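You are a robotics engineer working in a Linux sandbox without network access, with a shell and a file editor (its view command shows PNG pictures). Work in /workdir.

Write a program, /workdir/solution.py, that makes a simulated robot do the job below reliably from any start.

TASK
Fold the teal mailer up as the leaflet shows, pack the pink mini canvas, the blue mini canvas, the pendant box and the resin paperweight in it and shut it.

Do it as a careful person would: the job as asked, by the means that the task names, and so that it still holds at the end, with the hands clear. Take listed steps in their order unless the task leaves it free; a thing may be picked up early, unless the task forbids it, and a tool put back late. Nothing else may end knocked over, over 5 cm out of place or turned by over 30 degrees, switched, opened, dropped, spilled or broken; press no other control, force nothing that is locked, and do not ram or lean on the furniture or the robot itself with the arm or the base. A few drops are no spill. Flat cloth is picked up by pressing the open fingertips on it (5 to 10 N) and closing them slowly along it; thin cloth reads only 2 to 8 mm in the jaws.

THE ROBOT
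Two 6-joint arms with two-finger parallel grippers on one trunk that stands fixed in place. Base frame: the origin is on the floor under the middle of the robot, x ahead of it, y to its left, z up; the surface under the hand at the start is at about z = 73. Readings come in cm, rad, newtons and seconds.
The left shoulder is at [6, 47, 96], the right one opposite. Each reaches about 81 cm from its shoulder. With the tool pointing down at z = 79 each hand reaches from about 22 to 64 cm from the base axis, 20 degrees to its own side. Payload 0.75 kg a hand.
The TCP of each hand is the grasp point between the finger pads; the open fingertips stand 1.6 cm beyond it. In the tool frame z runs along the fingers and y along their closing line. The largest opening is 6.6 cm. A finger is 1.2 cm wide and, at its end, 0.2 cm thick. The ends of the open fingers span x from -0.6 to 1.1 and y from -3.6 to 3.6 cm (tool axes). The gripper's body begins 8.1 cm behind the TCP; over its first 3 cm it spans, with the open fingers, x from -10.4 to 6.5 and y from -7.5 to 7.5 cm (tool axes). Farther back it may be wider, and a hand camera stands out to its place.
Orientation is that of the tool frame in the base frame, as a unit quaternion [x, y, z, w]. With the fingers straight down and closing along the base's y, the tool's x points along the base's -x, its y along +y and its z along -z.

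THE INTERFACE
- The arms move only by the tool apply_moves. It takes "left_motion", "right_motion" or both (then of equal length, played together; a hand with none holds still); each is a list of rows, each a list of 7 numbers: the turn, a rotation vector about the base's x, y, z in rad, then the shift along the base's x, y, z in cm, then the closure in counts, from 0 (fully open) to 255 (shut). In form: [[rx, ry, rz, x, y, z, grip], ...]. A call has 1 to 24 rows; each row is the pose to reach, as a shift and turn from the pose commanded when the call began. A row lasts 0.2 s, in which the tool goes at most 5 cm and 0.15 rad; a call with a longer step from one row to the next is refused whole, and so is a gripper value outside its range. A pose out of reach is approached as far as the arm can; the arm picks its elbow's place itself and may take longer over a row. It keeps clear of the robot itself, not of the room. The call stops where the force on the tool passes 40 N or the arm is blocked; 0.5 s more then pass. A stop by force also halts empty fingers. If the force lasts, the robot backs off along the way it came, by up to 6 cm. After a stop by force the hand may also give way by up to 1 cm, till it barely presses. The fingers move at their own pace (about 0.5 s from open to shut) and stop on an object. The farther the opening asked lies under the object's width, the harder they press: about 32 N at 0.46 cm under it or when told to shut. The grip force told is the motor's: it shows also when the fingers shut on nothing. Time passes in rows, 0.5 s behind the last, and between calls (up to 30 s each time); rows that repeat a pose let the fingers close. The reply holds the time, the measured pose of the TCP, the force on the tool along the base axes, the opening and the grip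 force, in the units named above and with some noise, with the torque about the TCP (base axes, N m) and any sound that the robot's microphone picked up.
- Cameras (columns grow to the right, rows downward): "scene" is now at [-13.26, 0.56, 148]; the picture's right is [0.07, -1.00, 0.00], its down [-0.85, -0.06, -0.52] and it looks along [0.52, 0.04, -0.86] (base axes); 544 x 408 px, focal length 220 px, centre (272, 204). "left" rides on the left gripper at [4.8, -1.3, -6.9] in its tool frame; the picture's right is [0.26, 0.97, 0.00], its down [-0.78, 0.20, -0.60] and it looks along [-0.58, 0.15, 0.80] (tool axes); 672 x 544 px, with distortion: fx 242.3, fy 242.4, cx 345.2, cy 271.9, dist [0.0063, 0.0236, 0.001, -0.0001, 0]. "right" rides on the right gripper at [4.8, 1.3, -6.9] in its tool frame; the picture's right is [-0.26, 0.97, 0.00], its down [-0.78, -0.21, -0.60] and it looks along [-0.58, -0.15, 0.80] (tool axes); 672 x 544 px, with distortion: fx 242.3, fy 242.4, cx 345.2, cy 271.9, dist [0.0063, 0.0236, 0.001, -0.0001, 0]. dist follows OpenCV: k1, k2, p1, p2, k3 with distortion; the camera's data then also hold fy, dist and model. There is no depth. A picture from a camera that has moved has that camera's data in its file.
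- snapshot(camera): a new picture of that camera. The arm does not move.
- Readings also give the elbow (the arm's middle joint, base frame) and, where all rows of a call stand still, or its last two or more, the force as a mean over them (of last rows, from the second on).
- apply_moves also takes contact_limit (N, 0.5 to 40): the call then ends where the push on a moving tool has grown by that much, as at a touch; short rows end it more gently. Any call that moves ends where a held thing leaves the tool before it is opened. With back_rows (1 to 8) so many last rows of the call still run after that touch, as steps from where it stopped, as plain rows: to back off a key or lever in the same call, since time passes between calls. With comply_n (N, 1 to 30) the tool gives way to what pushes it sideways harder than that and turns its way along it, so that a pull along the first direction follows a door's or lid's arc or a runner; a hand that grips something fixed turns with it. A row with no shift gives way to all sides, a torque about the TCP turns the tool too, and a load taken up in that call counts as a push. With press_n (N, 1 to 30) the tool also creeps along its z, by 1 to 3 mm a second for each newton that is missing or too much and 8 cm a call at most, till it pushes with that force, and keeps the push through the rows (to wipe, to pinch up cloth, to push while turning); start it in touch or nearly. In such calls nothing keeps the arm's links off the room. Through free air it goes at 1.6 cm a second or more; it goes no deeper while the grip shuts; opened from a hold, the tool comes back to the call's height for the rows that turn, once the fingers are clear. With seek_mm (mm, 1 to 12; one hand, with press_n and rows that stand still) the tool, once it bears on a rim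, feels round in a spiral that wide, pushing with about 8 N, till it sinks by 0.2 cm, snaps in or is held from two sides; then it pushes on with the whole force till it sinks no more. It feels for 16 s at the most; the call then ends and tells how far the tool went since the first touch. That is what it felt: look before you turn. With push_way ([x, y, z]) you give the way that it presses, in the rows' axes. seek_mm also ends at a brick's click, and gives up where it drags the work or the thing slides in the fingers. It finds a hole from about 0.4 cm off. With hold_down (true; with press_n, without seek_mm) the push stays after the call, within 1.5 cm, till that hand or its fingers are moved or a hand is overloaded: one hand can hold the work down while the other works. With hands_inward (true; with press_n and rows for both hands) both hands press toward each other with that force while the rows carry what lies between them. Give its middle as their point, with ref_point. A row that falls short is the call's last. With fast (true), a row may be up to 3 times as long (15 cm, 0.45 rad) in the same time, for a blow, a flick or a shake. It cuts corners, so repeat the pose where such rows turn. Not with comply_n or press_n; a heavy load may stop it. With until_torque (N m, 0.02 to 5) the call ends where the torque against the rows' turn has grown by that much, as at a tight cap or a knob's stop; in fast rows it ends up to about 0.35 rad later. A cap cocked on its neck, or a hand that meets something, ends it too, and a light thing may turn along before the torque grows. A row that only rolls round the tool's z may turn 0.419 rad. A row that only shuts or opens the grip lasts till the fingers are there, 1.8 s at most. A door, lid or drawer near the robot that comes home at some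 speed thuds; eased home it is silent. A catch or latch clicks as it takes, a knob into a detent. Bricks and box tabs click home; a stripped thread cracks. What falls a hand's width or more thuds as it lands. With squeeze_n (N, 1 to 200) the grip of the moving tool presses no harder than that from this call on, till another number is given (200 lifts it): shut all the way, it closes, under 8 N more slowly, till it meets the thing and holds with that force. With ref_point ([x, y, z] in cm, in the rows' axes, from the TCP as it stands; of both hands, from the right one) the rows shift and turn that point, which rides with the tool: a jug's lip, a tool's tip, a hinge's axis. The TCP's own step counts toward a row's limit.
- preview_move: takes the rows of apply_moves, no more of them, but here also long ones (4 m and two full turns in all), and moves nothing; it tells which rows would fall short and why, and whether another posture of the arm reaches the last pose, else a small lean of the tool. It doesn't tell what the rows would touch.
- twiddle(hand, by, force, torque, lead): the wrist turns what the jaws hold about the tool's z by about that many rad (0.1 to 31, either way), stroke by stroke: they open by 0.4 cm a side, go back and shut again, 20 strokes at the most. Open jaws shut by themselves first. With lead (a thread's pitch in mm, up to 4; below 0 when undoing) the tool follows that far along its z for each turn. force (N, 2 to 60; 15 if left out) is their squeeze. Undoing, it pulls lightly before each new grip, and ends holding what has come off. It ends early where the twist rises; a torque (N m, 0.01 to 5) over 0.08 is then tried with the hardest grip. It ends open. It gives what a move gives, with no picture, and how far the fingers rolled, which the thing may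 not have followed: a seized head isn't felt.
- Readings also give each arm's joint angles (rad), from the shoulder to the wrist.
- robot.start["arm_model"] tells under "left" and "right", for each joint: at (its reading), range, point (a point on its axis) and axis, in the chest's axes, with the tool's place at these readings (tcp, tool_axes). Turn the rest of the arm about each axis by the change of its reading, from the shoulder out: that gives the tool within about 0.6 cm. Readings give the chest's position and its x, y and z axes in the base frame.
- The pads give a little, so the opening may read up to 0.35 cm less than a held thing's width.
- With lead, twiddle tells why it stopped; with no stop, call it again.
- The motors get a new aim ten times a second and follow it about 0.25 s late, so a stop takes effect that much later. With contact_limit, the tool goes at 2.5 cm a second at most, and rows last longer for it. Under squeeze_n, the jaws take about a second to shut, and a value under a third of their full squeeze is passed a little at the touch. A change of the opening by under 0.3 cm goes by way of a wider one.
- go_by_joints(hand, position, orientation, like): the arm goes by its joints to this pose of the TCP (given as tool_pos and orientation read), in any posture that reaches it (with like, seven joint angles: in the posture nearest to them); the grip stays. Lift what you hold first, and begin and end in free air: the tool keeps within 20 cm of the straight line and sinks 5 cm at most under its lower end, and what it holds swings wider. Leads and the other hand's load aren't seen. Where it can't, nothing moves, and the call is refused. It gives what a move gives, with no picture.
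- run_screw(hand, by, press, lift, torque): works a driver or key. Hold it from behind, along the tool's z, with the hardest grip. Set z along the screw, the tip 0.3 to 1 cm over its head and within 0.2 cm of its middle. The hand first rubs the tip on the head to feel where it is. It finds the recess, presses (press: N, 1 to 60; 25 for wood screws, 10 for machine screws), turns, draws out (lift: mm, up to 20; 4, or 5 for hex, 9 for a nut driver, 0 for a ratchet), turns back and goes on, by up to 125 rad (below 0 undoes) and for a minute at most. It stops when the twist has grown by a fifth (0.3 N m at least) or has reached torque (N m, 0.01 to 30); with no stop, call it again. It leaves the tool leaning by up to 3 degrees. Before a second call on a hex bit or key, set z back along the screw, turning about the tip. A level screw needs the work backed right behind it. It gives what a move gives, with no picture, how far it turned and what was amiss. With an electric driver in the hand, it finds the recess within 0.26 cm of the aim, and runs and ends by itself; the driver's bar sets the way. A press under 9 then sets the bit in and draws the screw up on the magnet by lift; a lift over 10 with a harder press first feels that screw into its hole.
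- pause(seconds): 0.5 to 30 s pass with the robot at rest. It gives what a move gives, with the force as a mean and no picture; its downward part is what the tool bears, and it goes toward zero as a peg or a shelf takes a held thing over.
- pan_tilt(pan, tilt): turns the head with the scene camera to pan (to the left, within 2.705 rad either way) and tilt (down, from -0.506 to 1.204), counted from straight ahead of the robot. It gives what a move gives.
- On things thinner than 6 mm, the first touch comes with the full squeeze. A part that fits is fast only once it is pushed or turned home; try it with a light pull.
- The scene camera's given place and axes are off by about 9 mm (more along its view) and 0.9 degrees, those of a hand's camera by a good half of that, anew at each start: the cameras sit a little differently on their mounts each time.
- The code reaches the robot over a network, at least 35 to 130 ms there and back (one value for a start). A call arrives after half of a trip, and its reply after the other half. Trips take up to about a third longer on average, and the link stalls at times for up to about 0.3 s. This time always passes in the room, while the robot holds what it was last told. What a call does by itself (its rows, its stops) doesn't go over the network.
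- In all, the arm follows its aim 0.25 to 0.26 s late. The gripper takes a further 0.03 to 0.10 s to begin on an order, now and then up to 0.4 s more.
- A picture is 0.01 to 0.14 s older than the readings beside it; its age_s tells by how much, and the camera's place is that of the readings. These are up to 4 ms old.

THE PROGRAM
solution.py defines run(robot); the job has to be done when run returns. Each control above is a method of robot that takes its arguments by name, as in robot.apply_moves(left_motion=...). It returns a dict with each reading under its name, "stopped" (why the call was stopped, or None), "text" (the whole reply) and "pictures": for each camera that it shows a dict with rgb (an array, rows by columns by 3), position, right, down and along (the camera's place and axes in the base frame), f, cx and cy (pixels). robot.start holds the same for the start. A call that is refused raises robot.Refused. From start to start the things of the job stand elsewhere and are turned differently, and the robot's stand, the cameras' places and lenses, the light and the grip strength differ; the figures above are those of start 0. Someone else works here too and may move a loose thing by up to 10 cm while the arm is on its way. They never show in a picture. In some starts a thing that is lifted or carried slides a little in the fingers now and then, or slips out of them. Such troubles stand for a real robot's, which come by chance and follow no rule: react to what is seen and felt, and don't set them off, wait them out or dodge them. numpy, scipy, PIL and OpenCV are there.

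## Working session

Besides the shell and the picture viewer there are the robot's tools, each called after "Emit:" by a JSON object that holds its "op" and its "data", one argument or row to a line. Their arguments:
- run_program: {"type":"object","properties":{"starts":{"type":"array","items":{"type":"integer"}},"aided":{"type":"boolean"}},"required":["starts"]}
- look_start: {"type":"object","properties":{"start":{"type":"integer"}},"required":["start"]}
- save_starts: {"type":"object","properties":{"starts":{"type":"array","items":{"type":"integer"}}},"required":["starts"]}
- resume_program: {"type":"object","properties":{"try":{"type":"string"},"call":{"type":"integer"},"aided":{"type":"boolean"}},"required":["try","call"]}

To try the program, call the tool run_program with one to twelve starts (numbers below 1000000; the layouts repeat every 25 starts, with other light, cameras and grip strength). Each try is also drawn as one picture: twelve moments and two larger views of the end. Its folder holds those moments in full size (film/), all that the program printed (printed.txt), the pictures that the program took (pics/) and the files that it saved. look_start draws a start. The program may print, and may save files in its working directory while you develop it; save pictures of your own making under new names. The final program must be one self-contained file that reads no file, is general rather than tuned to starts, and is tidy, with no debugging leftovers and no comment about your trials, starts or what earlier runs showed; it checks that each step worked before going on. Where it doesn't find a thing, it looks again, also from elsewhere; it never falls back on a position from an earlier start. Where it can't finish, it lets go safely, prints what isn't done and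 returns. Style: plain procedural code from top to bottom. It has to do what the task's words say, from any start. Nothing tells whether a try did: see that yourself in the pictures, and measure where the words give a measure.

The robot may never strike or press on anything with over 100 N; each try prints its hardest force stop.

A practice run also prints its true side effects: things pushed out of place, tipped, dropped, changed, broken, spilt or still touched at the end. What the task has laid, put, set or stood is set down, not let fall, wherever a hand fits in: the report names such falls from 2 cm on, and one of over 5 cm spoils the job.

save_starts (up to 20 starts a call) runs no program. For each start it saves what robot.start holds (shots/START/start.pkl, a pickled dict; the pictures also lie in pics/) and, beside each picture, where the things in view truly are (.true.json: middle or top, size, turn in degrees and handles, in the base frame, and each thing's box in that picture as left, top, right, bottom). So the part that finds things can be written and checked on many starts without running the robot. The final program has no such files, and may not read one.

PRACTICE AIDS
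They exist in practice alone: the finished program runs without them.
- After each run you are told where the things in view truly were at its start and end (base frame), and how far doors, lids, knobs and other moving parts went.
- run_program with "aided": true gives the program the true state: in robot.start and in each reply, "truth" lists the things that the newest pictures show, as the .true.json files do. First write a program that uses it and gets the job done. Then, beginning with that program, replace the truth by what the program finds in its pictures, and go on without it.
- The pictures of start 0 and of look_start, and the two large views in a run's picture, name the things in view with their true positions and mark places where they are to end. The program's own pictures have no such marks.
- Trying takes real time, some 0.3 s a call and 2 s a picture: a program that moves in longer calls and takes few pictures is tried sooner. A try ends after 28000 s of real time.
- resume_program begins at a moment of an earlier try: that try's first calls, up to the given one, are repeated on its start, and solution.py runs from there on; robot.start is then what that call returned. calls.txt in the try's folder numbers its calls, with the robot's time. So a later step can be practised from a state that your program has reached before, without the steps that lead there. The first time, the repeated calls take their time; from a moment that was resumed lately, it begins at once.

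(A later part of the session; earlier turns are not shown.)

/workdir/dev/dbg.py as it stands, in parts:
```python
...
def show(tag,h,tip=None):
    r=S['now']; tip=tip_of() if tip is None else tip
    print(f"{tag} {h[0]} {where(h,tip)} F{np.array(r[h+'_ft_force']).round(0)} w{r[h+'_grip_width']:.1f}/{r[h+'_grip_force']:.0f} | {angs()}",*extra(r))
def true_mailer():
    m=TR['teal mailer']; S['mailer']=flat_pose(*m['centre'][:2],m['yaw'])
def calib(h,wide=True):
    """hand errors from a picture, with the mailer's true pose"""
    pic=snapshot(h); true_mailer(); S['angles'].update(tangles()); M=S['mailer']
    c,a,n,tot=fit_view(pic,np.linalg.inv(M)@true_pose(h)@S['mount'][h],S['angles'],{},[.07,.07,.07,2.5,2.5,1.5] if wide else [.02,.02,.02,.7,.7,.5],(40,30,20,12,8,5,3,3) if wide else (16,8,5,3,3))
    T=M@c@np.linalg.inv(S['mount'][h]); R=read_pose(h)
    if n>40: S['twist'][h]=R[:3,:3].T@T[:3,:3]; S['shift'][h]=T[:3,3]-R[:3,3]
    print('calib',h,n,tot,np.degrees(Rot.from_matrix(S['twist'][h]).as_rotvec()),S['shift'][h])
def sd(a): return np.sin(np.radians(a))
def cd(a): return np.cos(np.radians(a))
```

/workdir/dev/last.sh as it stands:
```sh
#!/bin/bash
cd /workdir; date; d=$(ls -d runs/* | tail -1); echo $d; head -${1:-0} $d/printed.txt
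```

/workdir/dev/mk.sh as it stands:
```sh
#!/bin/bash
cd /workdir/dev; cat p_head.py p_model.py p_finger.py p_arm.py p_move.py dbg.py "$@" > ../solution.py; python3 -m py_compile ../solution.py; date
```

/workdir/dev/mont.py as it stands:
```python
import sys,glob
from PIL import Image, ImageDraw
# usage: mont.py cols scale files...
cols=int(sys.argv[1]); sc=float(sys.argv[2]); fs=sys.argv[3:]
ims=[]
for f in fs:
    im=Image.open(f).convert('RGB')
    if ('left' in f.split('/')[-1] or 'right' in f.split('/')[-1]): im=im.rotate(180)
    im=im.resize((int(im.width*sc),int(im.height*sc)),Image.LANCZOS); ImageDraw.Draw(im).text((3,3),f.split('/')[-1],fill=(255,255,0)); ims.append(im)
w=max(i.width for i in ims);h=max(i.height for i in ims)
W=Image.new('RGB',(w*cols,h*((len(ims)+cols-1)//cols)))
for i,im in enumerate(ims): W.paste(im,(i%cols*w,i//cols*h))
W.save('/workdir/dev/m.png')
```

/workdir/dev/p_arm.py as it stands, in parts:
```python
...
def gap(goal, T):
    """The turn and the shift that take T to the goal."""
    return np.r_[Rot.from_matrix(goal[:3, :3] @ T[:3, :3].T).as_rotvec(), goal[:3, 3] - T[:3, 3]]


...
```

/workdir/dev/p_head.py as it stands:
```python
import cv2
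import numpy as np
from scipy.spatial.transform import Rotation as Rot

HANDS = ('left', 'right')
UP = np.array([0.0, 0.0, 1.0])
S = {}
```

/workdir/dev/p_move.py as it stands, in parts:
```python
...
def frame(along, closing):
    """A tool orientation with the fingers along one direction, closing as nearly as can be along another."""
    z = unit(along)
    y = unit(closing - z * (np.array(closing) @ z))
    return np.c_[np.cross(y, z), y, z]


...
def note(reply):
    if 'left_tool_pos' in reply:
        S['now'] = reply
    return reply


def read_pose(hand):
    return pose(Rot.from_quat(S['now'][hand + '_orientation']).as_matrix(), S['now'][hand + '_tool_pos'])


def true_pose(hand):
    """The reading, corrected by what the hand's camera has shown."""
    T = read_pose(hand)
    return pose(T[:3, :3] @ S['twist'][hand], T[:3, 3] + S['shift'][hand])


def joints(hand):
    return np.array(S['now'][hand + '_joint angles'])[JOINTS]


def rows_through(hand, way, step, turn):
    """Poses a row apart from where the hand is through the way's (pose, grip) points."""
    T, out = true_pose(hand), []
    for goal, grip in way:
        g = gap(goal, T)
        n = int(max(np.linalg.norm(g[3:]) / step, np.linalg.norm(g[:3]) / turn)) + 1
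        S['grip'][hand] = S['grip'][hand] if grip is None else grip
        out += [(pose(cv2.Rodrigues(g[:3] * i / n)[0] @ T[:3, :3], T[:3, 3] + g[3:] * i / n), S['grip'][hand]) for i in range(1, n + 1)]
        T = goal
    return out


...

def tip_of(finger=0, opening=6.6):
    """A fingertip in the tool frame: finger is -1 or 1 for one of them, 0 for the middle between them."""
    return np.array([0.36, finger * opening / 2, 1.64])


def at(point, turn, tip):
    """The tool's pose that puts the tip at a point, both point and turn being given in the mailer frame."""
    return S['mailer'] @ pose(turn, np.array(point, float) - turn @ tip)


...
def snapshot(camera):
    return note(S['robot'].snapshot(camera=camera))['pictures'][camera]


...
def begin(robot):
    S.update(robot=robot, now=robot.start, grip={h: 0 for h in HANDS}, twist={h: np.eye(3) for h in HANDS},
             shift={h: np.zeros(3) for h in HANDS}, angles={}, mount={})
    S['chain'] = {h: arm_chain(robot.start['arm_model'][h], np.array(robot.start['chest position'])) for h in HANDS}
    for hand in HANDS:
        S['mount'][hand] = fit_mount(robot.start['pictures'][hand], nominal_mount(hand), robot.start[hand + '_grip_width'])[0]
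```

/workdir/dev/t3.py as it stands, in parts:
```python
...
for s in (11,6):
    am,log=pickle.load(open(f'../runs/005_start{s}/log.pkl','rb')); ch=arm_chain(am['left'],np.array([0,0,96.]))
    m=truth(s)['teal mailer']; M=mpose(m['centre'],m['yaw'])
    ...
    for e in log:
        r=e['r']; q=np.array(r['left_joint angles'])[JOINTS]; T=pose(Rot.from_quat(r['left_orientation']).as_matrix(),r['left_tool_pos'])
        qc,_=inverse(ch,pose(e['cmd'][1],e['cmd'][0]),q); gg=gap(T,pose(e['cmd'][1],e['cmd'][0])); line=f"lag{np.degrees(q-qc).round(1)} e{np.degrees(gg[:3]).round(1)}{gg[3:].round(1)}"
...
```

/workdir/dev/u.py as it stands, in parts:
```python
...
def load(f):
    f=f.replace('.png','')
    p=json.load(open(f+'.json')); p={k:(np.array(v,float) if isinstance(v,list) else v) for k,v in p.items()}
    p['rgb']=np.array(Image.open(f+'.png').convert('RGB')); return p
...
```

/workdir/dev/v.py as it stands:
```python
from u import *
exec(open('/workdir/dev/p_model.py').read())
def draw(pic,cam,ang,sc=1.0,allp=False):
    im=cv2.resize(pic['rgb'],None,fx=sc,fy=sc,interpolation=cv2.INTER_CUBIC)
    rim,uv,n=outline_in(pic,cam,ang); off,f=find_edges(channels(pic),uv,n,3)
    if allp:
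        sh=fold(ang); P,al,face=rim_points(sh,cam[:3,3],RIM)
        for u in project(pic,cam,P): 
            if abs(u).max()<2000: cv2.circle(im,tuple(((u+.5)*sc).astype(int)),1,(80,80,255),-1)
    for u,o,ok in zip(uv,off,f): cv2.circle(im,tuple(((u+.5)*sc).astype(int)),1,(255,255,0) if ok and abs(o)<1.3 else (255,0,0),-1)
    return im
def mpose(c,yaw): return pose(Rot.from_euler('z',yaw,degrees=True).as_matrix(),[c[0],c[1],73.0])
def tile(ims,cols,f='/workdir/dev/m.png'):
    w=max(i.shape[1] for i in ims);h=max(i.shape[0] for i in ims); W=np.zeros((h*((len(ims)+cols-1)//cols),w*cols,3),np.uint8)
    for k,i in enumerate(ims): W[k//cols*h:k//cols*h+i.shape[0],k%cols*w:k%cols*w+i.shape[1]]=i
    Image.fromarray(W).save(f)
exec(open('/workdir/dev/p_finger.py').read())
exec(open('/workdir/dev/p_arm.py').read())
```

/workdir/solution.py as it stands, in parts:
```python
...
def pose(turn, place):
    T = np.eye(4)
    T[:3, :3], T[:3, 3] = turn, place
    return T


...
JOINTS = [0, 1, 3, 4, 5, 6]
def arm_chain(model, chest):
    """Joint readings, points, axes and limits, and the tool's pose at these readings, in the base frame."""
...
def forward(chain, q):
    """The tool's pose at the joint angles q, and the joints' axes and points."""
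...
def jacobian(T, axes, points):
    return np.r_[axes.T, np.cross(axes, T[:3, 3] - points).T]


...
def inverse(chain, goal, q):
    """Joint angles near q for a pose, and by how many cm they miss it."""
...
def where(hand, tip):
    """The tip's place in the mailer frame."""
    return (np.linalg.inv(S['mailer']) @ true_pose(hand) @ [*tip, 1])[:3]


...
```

```bash
cd /workdir; dev/last.sh 32; d=$(ls -d runs/* | tail -1); python3 dev/mont.py 4 0.7 $(ls $d/pics/*.png | grep -v -e 000_ -e scene | tail -8)
```

```text
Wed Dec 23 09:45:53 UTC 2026
runs/006_start11
calib left 251 283 [ 0.08 -1.52  0.87] [ 0.38 -0.22  0.26]
calib right 298 318 [ 1.1  -0.42  0.7 ] [-0.53 -0.01 -0.27]
calib right 258 291 [ 1.03 -0.13  0.89] [-0.65  0.11 -0.04]
pre r [ -4.09 -12.72   1.21] F[ -9. -11.   7.] w6.6/0 | [41.8, 14.4, 73.1] y-1 t0 
touch r [ -3.95 -12.49   0.42] F[ -8. -10.   9.] w6.6/0 | [41.8, 14.4, 73.1] y-1 t0 
calib right 249 290 [ 0.98 -0.05  1.12] [-0.63  0.19 -0.3 ]
touch r [ -3.95 -12.41   0.16] F[ -8. -10.   9.] w6.6/0 | [41.8, 14.4, 73.1] y-1 t0 
slide r [ -3.76 -11.81   0.17] F[-10. -14.  11.] w6.6/0 | [41.8, 14.4, 73.1] y-1 t0 
slide r [ -3.8  -11.01   0.17] F[ -9. -13.   7.] w6.6/0 | [41.9, 15.0, 73.2] y-1 t0 
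slide r [ -3.76 -10.2    0.18] F[ -9. -14.   9.] w6.6/0 | [41.9, 15.7, 73.1] y-1 t0 
hold l [0.08 2.69 0.59] F[-9.  4. 11.] w6.6/0 | [42.1, 15.6, 73.1] y-1 t0 
touch r [ -3.99 -12.79   0.12] F[-10. -13.  12.] w6.5/0 | [42.2, 15.6, 73.1] y-1 t0 
slide r [ -3.85 -12.51   0.14] F[-10. -14.  10.] w6.6/0 | [42.2, 15.6, 73.1] y-1 t0 
slide r [ -3.76 -12.01   0.15] F[-10. -15.  11.] w6.6/0 | [42.2, 15.6, 73.1] y-1 t0 
slide r [ -3.69 -11.53   0.15] F[-12. -21.  12.] w6.6/0 | [42.2, 15.6, 73.1] y-1 t0 
slide r [ -3.54 -11.29   0.15] F[-13. -26.  14.] w6.6/0 | [42.3, 15.8, 73.2] y-1 t0 
lift r [ -3.52 -11.27   0.14] F[ -6. -14.   7.] w6.6/0 | [42.4, 15.9, 73.1] y-1 t0 
lift r [ -3.53 -11.26   0.13] F[ -3. -13.   3.] w6.6/0 | [42.4, 15.9, 73.1] y-1 t0 
lift r [ -3.54 -11.27   0.14] F[ 3. -5. -4.] w6.6/0 | [42.4, 15.9, 73.1] y-1 t0 
lift r [ -3.73 -11.27   0.12] F[ 3. -4. -7.] w6.6/0 | [42.4, 15.9, 73.1] y-1 t0 
lift r [ -3.86 -11.28   0.29] F[  8.   0. -11.] w6.6/0 | [42.4, 15.9, 73.1] y-1 t0 front=1
a30 r [ -3.86 -10.54   0.85] F[ -2. -12.  -9.] w6.6/0 | [42.6, 16.5, 73.1] y-1 t0 front=8
a45 r [-4.85 -7.2   4.34] F[-1. -1. -7.] w6.6/0 | [42.7, 17.6, 73.1] y-2 t0 front=7
rel r [-3.71 -9.93  2.83] F[10. 12. -7.] w6.6/0 | [42.7, 17.5, 73.1] y-2 t0 front=7
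a30 r [-4.15 -9.8   2.53] F[-5. -8. -0.] w6.6/0 | [42.7, 17.5, 73.1] y-2 t0 front=7
a45 r [-3.93 -8.71  3.67] F[ -7. -10.   3.] w6.6/0 | [42.7, 17.4, 73.1] y-2 t0 front=7
a60 r [-3.78 -7.61  4.73] F[-12. -15.   6.] w6.6/0 | [42.7, 17.4, 73.1] y-2 t0 front=7
a75 r [-3.82 -6.78  4.29] F[-12. -15.   4.] w6.6/0 | [42.7, 17.4, 73.1] y-2 t0 front=7
a90 r [-3.96 -5.67  4.57] F[-13. -16.   6.] w6.6/0 | [42.7, 17.4, 73.1] y-2 t0 front=7
rel r [ -4.58 -10.21   0.12] F[10. 15. -9.] w6.5/0 | [42.7, 17.4, 73.1] y-2 t0 front=7
a30 r [ -4.28 -10.4    0.92] F[-0. -3. -7.] w6.6/0 | [42.7, 17.4, 73.1] y-2 t0 front=7
a45 r [-3.8  -8.72  3.  ] F[-1. -3. -7.] w6.6/0 | [42.7, 17.4, 73.1] y-2 t0 front=7
```

View /workdir/dev/m.png

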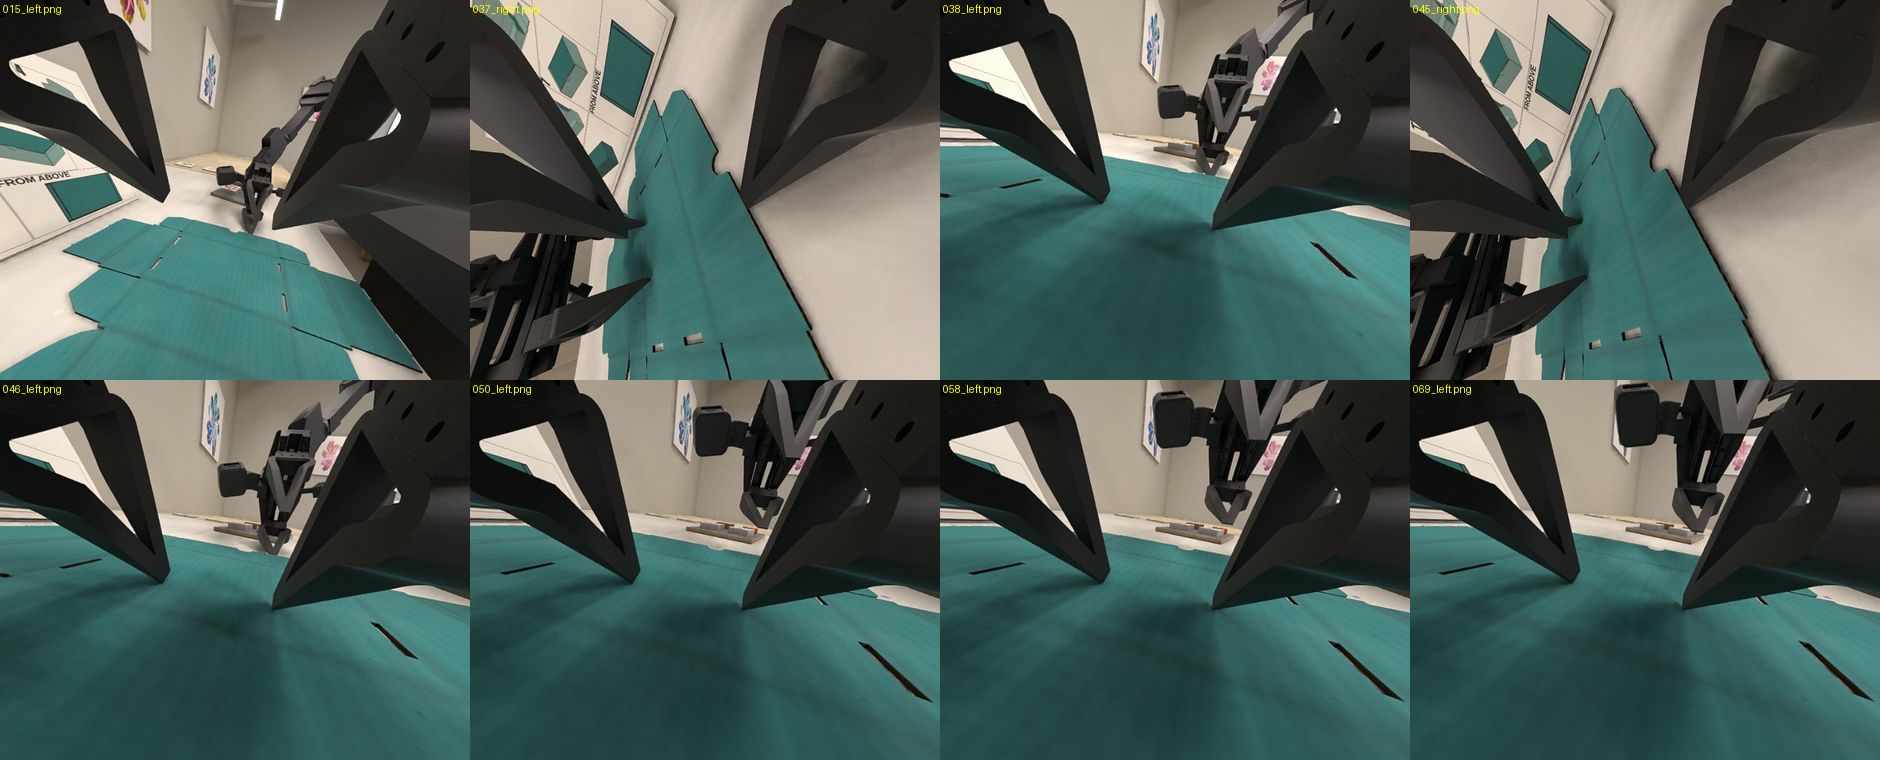

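```bash
cd /workdir/dev
cat > t4.py <<'E'
from v import *
import matplotlib; matplotlib.use('Agg'); import matplotlib.pyplot as plt
fig,ax=plt.subplots(2,6,figsize=(20,7))
for k,s in enumerate((11,6)):
    am,log=pickle.load(open(f'../runs/005_start{s}/log.pkl','rb')); ch=arm_chain(am['left'],np.array([0,0,96.]))
    L=[];TAU=[];DQ=[];qp=None
    for e in log:
        r=e['r']; q=np.array(r['left_joint angles'])[JOINTS]
        qc,_=inverse(ch,pose(e['cmd'][1],e['cmd'][0]),q); J=jacobian(*forward(ch,q)); J[3:]/=100
        L.append(np.degrees(qc-q)); TAU.append(-J.T@np.r_[r['left_torque'],r['left_ft_force']]); DQ.append(0*q if qp is None else q-qp); qp=q
    L,TAU,DQ=map(np.array,(L,TAU,DQ))
    for j in range(6): ax[k,j].scatter(L[:,j],TAU[:,j],c=np.where(abs(DQ[:,j])<0.004,0,np.sign(DQ[:,j])),cmap='coolwarm'); ax[k,j].grid(); ax[k,j].set_title(f'{s} j{j}')
plt.tight_layout(); plt.savefig('m.png',dpi=90)
E
python3 t4.py
```

```text
Traceback (most recent call last):
  File "/workdir/dev/t4.py", line 2, in <module>
    import matplotlib; matplotlib.use('Agg'); import matplotlib.pyplot as plt
    ^^^^^^^^^^^^^^^^^
ModuleNotFoundError: No module named 'matplotlib'
```

View /workdir/dev/m.png

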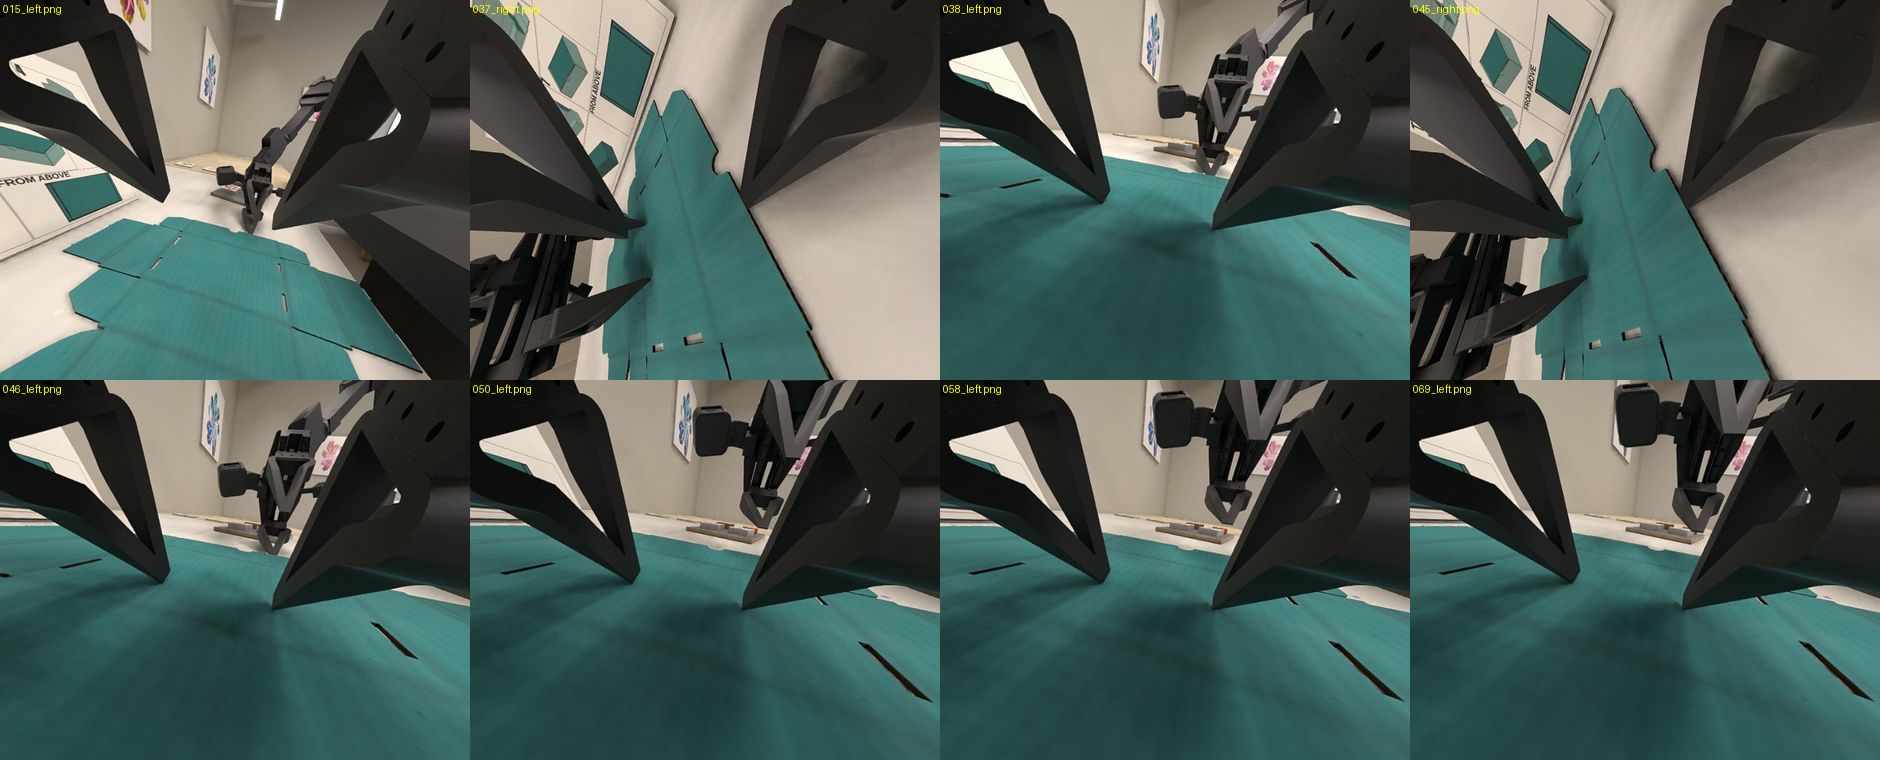

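```bash
cd /workdir/dev; cat >> v.py <<'E'
def scat(x,y,c=None,title='',size=(320,300),line=False):
    im=np.full((size[1],size[0],3),255,np.uint8); x=np.array(x,float); y=np.array(y,float)
    def rng(a): lo,hi=min(a.min(),0),max(a.max(),0); m=(hi-lo)*.08+1e-6; return lo-m,hi+m
    (x0,x1),(y0,y1)=rng(x),rng(y); P=lambda a,b:(int((a-x0)/(x1-x0)*size[0]),int((y1-b)/(y1-y0)*size[1]))
    cv2.line(im,P(x0,0),P(x1,0),(160,160,160)); cv2.line(im,P(0,y0),P(0,y1),(160,160,160))
    for i in range(len(x)):
        col={-1:(0,0,255),0:(0,160,0),1:(255,0,0)}[0 if c is None else int(c[i])]; cv2.circle(im,P(x[i],y[i]),2,col,-1)
        if line and i: cv2.line(im,P(x[i-1],y[i-1]),P(x[i],y[i]),(200,200,200))
    cv2.putText(im,f'{title} x[{x.min():.2f},{x.max():.2f}] y[{y.min():.2f},{y.max():.2f}]',(2,12),0,0.42,(0,0,0)); im[:,-1]=0; im[-1]=0
    return im
E
python3 - <<'E'
s=open('t4.py').read().split('\n')
s=[l for l in s if 'matplotlib' not in l and 'plt.' not in l]
s='\n'.join(s).replace("for k,s in","ims=[]\nfor k,s in")
s=s[:s.index("    for j in range(6)")]+"    for j in range(6): ims.append(scat(L[:,j],TAU[:,j],np.where(abs(DQ[:,j])<0.004,0,np.sign(DQ[:,j])),f'j{j}'))\ntile(ims,6)\n"
open('t4.py','w').write(s)
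E
python3 t4.py
```

```text
(no output)
```

View /workdir/dev/m.png

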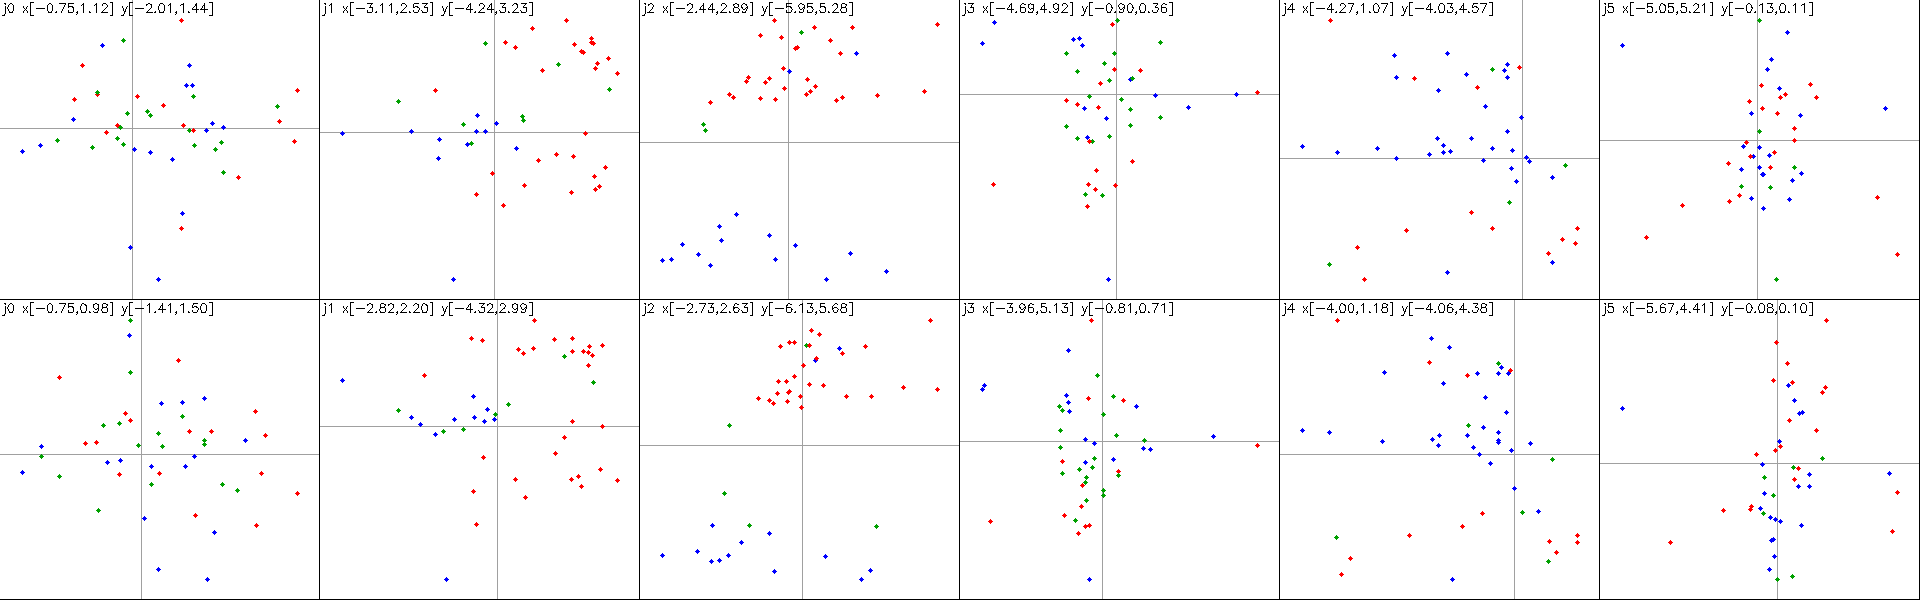

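```bash
cd /workdir/dev; cat > e4.py <<'E'
def run(robot):
    begin(robot); note(robot.start); log=[]
    cmd={h:read_pose(h) for h in HANDS}
    def send(goals,n=1):
        a={}
        for h in HANDS:
            g=gap(goals[h],cmd[h]); a[h+'_motion']=[[*map(float,g*(i+1)/n),0] for i in range(n)]; cmd[h]=goals[h]
        r=note(robot.apply_moves(**a)); assert not r['stopped'],r['stopped']
    G={'left':pose(frame([0,0,-1],[1,0,0]),[40,28,84]),'right':pose(frame([0,cd(40),-sd(40)],[0,0,1]),[38,0,84])}
    send(G,24)
    q0={h:inverse(S['chain'][h],G[h],joints(h))[0] for h in HANDS}
    for j in range(6):
        for a in [1,2,3,4,3.5,3,2.5,2,1,0,-1,-2,-3,-4,-3.5,-3,-2.5,-2,-1,0]:
            qc={h:q0[h]+np.eye(6)[j]*np.radians(a) for h in HANDS}
            send({h:forward(S['chain'][h],qc[h])[0] for h in HANDS},2)
            log.append((j,a,{h:(qc[h],joints(h),read_pose(h),cmd[h],S['now'][h+'_ft_force'],S['now'][h+'_torque']) for h in HANDS}))
    pickle.dump((q0,log),open('log.pkl','wb'))
E
./mk.sh e4.py
cat > t5.py <<'E'
from v import *
q0,log=pickle.load(open(sorted(glob.glob('../runs/*/log.pkl'))[-1],'rb')); ims=[]
for h in ('left','right'):
    print(h,q0[h])
    for j in range(6):
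        E=[e for e in log if e[0]==j]; x=np.array([e[1] for e in E]); L=np.array([np.degrees(e[2][h][0]-e[2][h][1]) for e in E])
        ims.append(scat(x,L[:,j],np.sign(np.diff(np.r_[0,x])),f'{h[0]}{j}',line=True))
        print(j,'lag range all joints',L.min(0).round(1),L.max(0).round(1))
tile(ims,6)
E
```

```text
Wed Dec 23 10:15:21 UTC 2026
```

Emit:
{"op": "run_program", "data": {
  "starts": [11]
}}

```text
start 11: the program ran to its end; ended at 121 s after 121 calls; force stops 0; side effects: none; picture: runs/007_start11/film.png
truly, at the start (base frame, cm): teal mailer middle [41.8, 14.4, 73.1], turned -1.0 degrees; pink mini canvas middle [46.4, -20.9, 74.9], turned 169.0 degrees; teal mailer inside top [41.8, 14.8, 73.3], turned -1.0 degrees; blue mini canvas middle [38.4, -19.3, 74.9], turned 162.0 degrees; pendant box middle [43.6, -31.5, 75.0], turned 159.0 degrees; resin paperweight middle [35.5, -29.9, 75.0], turned 165.0 degrees; order board middle [41.0, -25.7, 73.5], turned 165.0 degrees; teal mailer left front ear middle [29.6, 5.9, 73.1], turned to -0.0 degrees (shut 90.0, open 0.0); teal mailer front wall middle [41.7, 5.6, 73.1], turned to 0.0 degrees (shut 90.0, open 0.0); teal mailer left outer wall middle [29.1, 14.5, 73.1], turned to -0.0 degrees (shut 90.0, open 0.0); teal mailer left wall top middle [25.9, 14.6, 73.1], turned to 0.0 degrees (shut 90.0, open 0.0); teal mailer left inner wall middle [22.7, 14.6, 73.1], turned to 0.0 degrees (shut 90.0, open 0.0); teal mailer right front ear middle [53.8, 5.6, 73.1], turned to -0.0 degrees (shut 90.0, open 0.0); teal mailer left back ear middle [29.8, 23.2, 73.1], turned to 0.0 degrees (shut 90.0, open 0.0); teal mailer back wall middle [41.9, 23.2, 73.1], turned to -0.0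 degrees (shut 90.0, open 0.0); teal mailer right outer wall middle [54.6, 14.3, 73.1], turned to -0.0 degrees (shut 90.0, open 0.0)
truly, at the end (base frame, cm): teal mailer middle [41.8, 14.4, 73.1], turned -1.0 degrees; pink mini canvas middle [46.4, -20.9, 74.9], turned 169.0 degrees; teal mailer inside top [41.8, 14.8, 73.3], turned -1.0 degrees; blue mini canvas middle [38.4, -19.3, 74.9], turned 162.0 degrees; pendant box middle [43.6, -31.5, 75.0], turned 159.0 degrees; resin paperweight middle [35.5, -29.9, 75.0], turned 165.0 degrees; teal mailer lid middle [42.0, 31.8, 73.1], turned to -0.0 degrees (shut 90.0, open 0.0); teal mailer front wall middle [41.7, 5.6, 73.1], turned to 0.0 degrees (shut 90.0, open 0.0); teal mailer back wall middle [41.9, 23.2, 73.1], turned to -0.0 degrees (shut 90.0, open 0.0); teal mailer left front ear middle [29.6, 5.9, 73.1], turned to -0.0 degrees (shut 90.0, open 0.0); teal mailer left lid wing middle [31.2, 32.1, 73.1], turned to 0.0 degrees (shut 90.0, open 0.0); teal mailer left back ear middle [29.8, 23.2, 73.1], turned to 0.0 degrees (shut 90.0, open 0.0); teal mailer tuck flap middle [42.1, 40.1, 73.1], turned to -0.0 degrees (shut 90.0, open 0.0); teal mailer right lid wing middle [52.9, 31.9, 73.1], turned to 0.0 degrees (shut 90.0, open 0.0); teal mailer right back ear middle [54.0, 22.9, 73.1], turned to 0.0 degrees (shut 90.0, open 0.0); teal mailer left outer wall middle [29.1, 14.5, 73.1], turned to -0.0 degrees (shut 90.0, open 0.0)
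truly, parts that move: teal mailer left front ear turns from 90 (shut) to 0 (open) degrees: -0 at the start, -0 to -0 on the way, -0 at the end; teal mailer front wall turns from 90 (shut) to 0 (open) degrees: 0 at the start, 0 to 0 on the way, 0 at the end; teal mailer left outer wall turns from 90 (shut) to 0 (open) degrees: -0 at the start, -0 to -0 on the way, -0 at the end; teal mailer left wall top turns from 90 (shut) to 0 (open) degrees: 0 at the start, 0 to 0 on the way, 0 at the end; teal mailer left inner wall turns from 90 (shut) to 0 (open) degrees: 0 at the start, 0 to 0 on the way, 0 at the end; teal mailer right front ear turns from 90 (shut) to 0 (open) degrees: -0 at the start, -0 to -0 on the way, -0 at the end; teal mailer left back ear turns from 90 (shut) to 0 (open) degrees: 0 at the start, 0 to 0 on the way, 0 at the end; teal mailer back wall turns from 90 (shut) to 0 (open) degrees: -0 at the start, -0 to -0 on the way, -0 at the end
```

```bash
cd /workdir/dev; python3 t5.py
```

```text
left [ 0.51  0.33  1.9  -0.    0.91 -1.06]
0 lag range all joints [ 0.4 -0.4  0.7 -1.8 -2.9  1.4] [ 1.2 -0.1  1.3 -1.4 -2.6  2.2]
1 lag range all joints [ 0.7 -1.4  0.7 -1.8 -2.7  1.4] [ 0.8  1.3  0.9 -1.4 -2.6  1.8]
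2 lag range all joints [ 0.7  0.5  0.2 -1.8 -2.8  1.3] [ 0.7  1.   1.3 -1.4 -2.5  1.7]
3 lag range all joints [ 0.7  0.4  0.9 -2.2 -2.8  1.3] [ 0.7  0.5  1.  -1.1 -2.6  2.1]
4 lag range all joints [ 0.7  0.3  0.7 -1.6 -3.3  1.4] [ 0.7  0.4  0.7 -1.4 -1.9  1.8]
5 lag range all joints [ 0.6  0.3  0.6 -1.6 -2.8  1. ] [ 0.7  0.3  0.7 -1.4 -2.5  1.9]
right [ 0.78  0.63  1.66  1.34  0.59 -0.3 ]
0 lag range all joints [-0.5  0.6 -1.3 -1.4  0.6 -0.3] [ 0.1  0.9 -1.  -0.3  1.   1.1]
1 lag range all joints [-0.2 -1.6 -1.2 -1.5  0.7 -0.1] [-0.1  1.2 -1.  -0.4  0.9  1.1]
2 lag range all joints [-0.3  0.6 -1.7 -1.2  0.7 -0.2] [-0.2  0.8 -0.4 -0.2  0.9  0.9]
3 lag range all joints [-0.2  0.4 -1.1 -1.6  0.7  0. ] [-0.2  0.6 -0.6 -0.2  1.   1.1]
4 lag range all joints [-0.2  0.3 -1.1 -1.5 -0.   0.1] [-0.1  0.4 -1.  -0.5  1.3  1.2]
5 lag range all joints [-0.2  0.2 -1.1 -1.7  0.7 -0.2] [-0.1  0.3 -1.  -0.6  0.9  1.2]
```

View /workdir/dev/m.png

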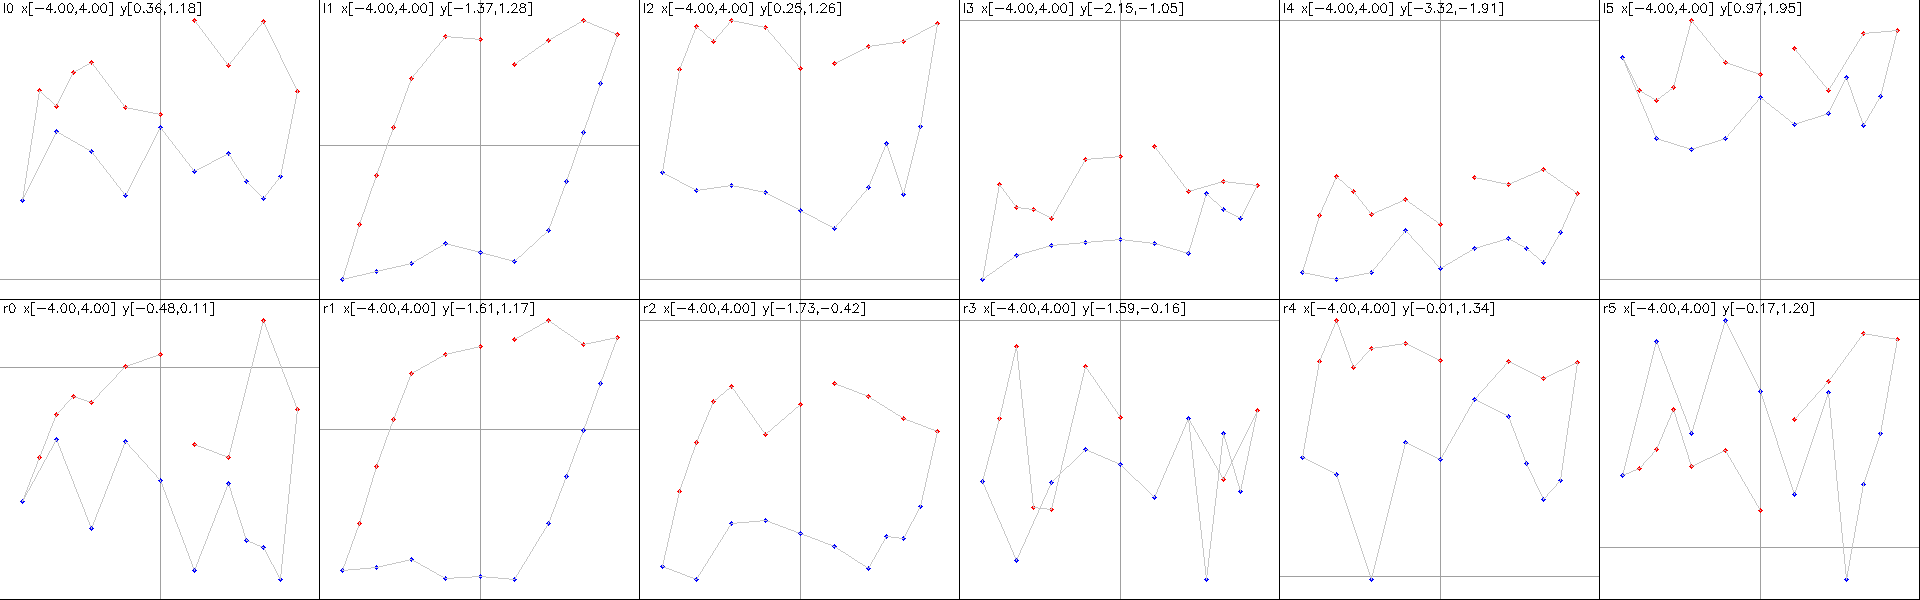

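```bash
cd /workdir/dev; python3 - <<'E'
s=open('p_move.py').read()
a=s.index('def rows_through'); b=s.index('def tip_of')
new='''def as_read(hand, T):
    """What the readings say when the tool truly is at T."""
    return pose(T[:3, :3] @ S['twist'][hand].T, T[:3, 3] - S['shift'][hand])


def between(T, goal, step, turn):
    g = gap(goal, T)
    n = int(max(np.linalg.norm(g[3:]) / step, np.linalg.norm(g[:3]) / turn)) + 1
    return [pose(cv2.Rodrigues(g[:3] * i / n)[0] @ T[:3, :3], T[:3, 3] + g[3:] * i / n) for i in range(1, n + 1)]


def rebase(hand):
    """Takes the hand's present miss as an error to be made up, not as a load."""
    S['aim'][hand] = inverse(S['chain'][hand], read_pose(hand), joints(hand))[0]


def commands_through(hand, way, step, turn):
    """The poses to command, a row apart, for a way of (pose, grip) points. Each joint is led by its dead band."""
    chain, q, lead, band = S['chain'][hand], S['aim'][hand], S['lead'][hand], S['band'][hand]
    T = forward(chain, q)[0]
    last = forward(chain, q + lead)[0]
    out = [(last, S['grip'][hand])]
    for goal, grip in way:
        S['grip'][hand] = S['grip'][hand] if grip is None else grip
        for T in between(T, as_read(hand, goal), step, turn):
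            ahead = inverse(chain, T, q)[0]
            q, lead = ahead, np.clip(lead + 12 * (ahead - q), -band, band)
            out += [(C, S['grip'][hand]) for C in between(out[-1][0], forward(chain, q + lead)[0], 4.8, 0.145)]
    S['aim'][hand], S['lead'][hand] = q, lead
    return out


def play(ways, step=3.5, turn=0.125, touching=False, **options):
    """Takes one or both hands through their ways. A hand that is touching keeps its aim, so it presses but does not wind up."""
    plans = {hand: commands_through(hand, way, step, turn) for hand, way in ways.items()}
    count = max(len(plan) for plan in plans.values())
    plans = {hand: plan + plan[-1:] * (count - len(plan)) for hand, plan in plans.items()}
    for i in range(0, count - 1, 24):
        motions = {hand + '_motion': [[*map(float, gap(C, plan[i][0])), grip] for C, grip in plan[i + 1:i + 25]] for hand, plan in plans.items()}
        reply = note(S['robot'].apply_moves(**motions, **options))
        if reply['stopped']:
            break
    for hand in plans:
        if reply['stopped']:
            S['lead'][hand] = np.zeros(6)
        if reply['stopped'] or not touching:
            rebase(hand)
    return not reply['stopped']


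def move(hand, *goals, grip=None, **options):
    return play({hand: [(goal, grip) for goal in goals]}, **options)


def aim_of(hand):
    T = forward(S['chain'][hand], S['aim'][hand])[0]
    return pose(T[:3, :3] @ S['twist'][hand], T[:3, 3] + S['shift'][hand])


def settle(hand, goal, near=0.2, tries=2):
    """Corrects the hand's pose in free air till it is near the goal."""
    for _ in range(tries):
        g = gap(goal, true_pose(hand))
        if np.linalg.norm(g[3:]) < near and np.linalg.norm(g[:3]) < 0.12 * near:
            break
        move(hand, goal)
    return np.linalg.norm(gap(goal, true_pose(hand))[3:])


def shifted(T, by):
    return pose(T[:3, :3], T[:3, 3] + by)


'''
s=s[:a]+new+s[b:]
s=s.replace("""    for hand in HANDS:
        S['mount']""","""    S.update(aim={}, lead={h: np.zeros(6) for h in HANDS}, band={h: np.radians([0.15, 1.15, 0.4, 0.2, 0.35, 0.15]) for h in HANDS})
    for hand in HANDS:
        rebase(hand)
        S['mount']""")
open('p_move.py','w').write(s)
E
cat > e5.py <<'E'
def run(robot):
    begin(robot); note(robot.start); true_mailer()
    RL=frame([0,-sd(35),-cd(35)],[1,0,0]); RR=frame([0,cd(32),-sd(32)],[0,0,1]); B=tip_of(-1); C=tip_of()
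    move('left',at([0,14,14],RL,C)); calib('left')
    move('right',at([-4,-14,8],RR,B)); calib('right')
    def R(p,tag,Rm=RR,**k):
        move('right',at(p,Rm,B),**k); print(np.array(p),end=' '); show(tag,'right',B)
    R([-4,-12.8,1.5],'pre'); R([-4,-12.8,1.0],'pre'); calib('right',False)
    R([-4,-12.3,0.0],'down',touching=True)
    R([-4,-11.3,0.1],'fwd',touching=True)
    for i in range(1,4): R([-4,-11.3+0.5*i,0.1+0.4*i],'nohold',touching=True,step=0.3)
    R([-4,-12,1.5],'back'); true_mailer()
    g=at([0,3,1.3],RL,C); move('left',g); settle('left',g); move('left',at([0,3,-0.5],RL,C),touching=True); show('hold','left'); true_mailer()
    R([-4,-12.8,1.0],'pre'); R([-4,-12.3,0.0],'down',touching=True); R([-4,-11.3,0.1],'fwd',touching=True)
    for i in range(1,4): R([-4,-11.3+0.15*i,0.1+0.4*i],'lift',touching=True,step=0.3)
    R([-4,-12.3,1.0],'back',touching=True); R([-4,-12.3,0.15],'down',touching=True); R([-4,-10,0.15],'under',touching=True)
    move('left',at([0,3,3],RL,C))
    for z in (1,2): R([-4,-10,z],'nohold',touching=True,step=0.5)
    R([-4,-10,0.3],'down',touching=True,step=0.5); true_mailer()
    g=at([0,3,1.3],RL,C); move('left',g); settle('left',g); move('left',at([0,3,-0.5],RL,C),touching=True); show('hold','left'); true_mailer()
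    R2=frame([0,cd(32),-sd(32)],[1,0,0]); 
    arc=lambda a,r=4.0:[-4,-5.9-r*cd(a)-0.15*sd(a),r*sd(a)]
    for lo,top in ((15,30),(30,60),(45,90),(60,120)):
        move('right',*[at(arc(a),RR,B) for a in range(lo,top+1,15)],step=0.7,touching=True); show(f'a{top}','right',B)
        snapshot('left')
        move('right',*[at(arc(a),RR,B) for a in range(top,lo-1,-15)][:5],at(arc(max(lo-30,5),4.5),RR,B),step=0.7,touching=True); show('rel','right',B)
    note(robot.pause(seconds=10)); show('rel','right',B); snapshot('left')
E
./mk.sh e5.py
```

```text
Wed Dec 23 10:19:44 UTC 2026
```

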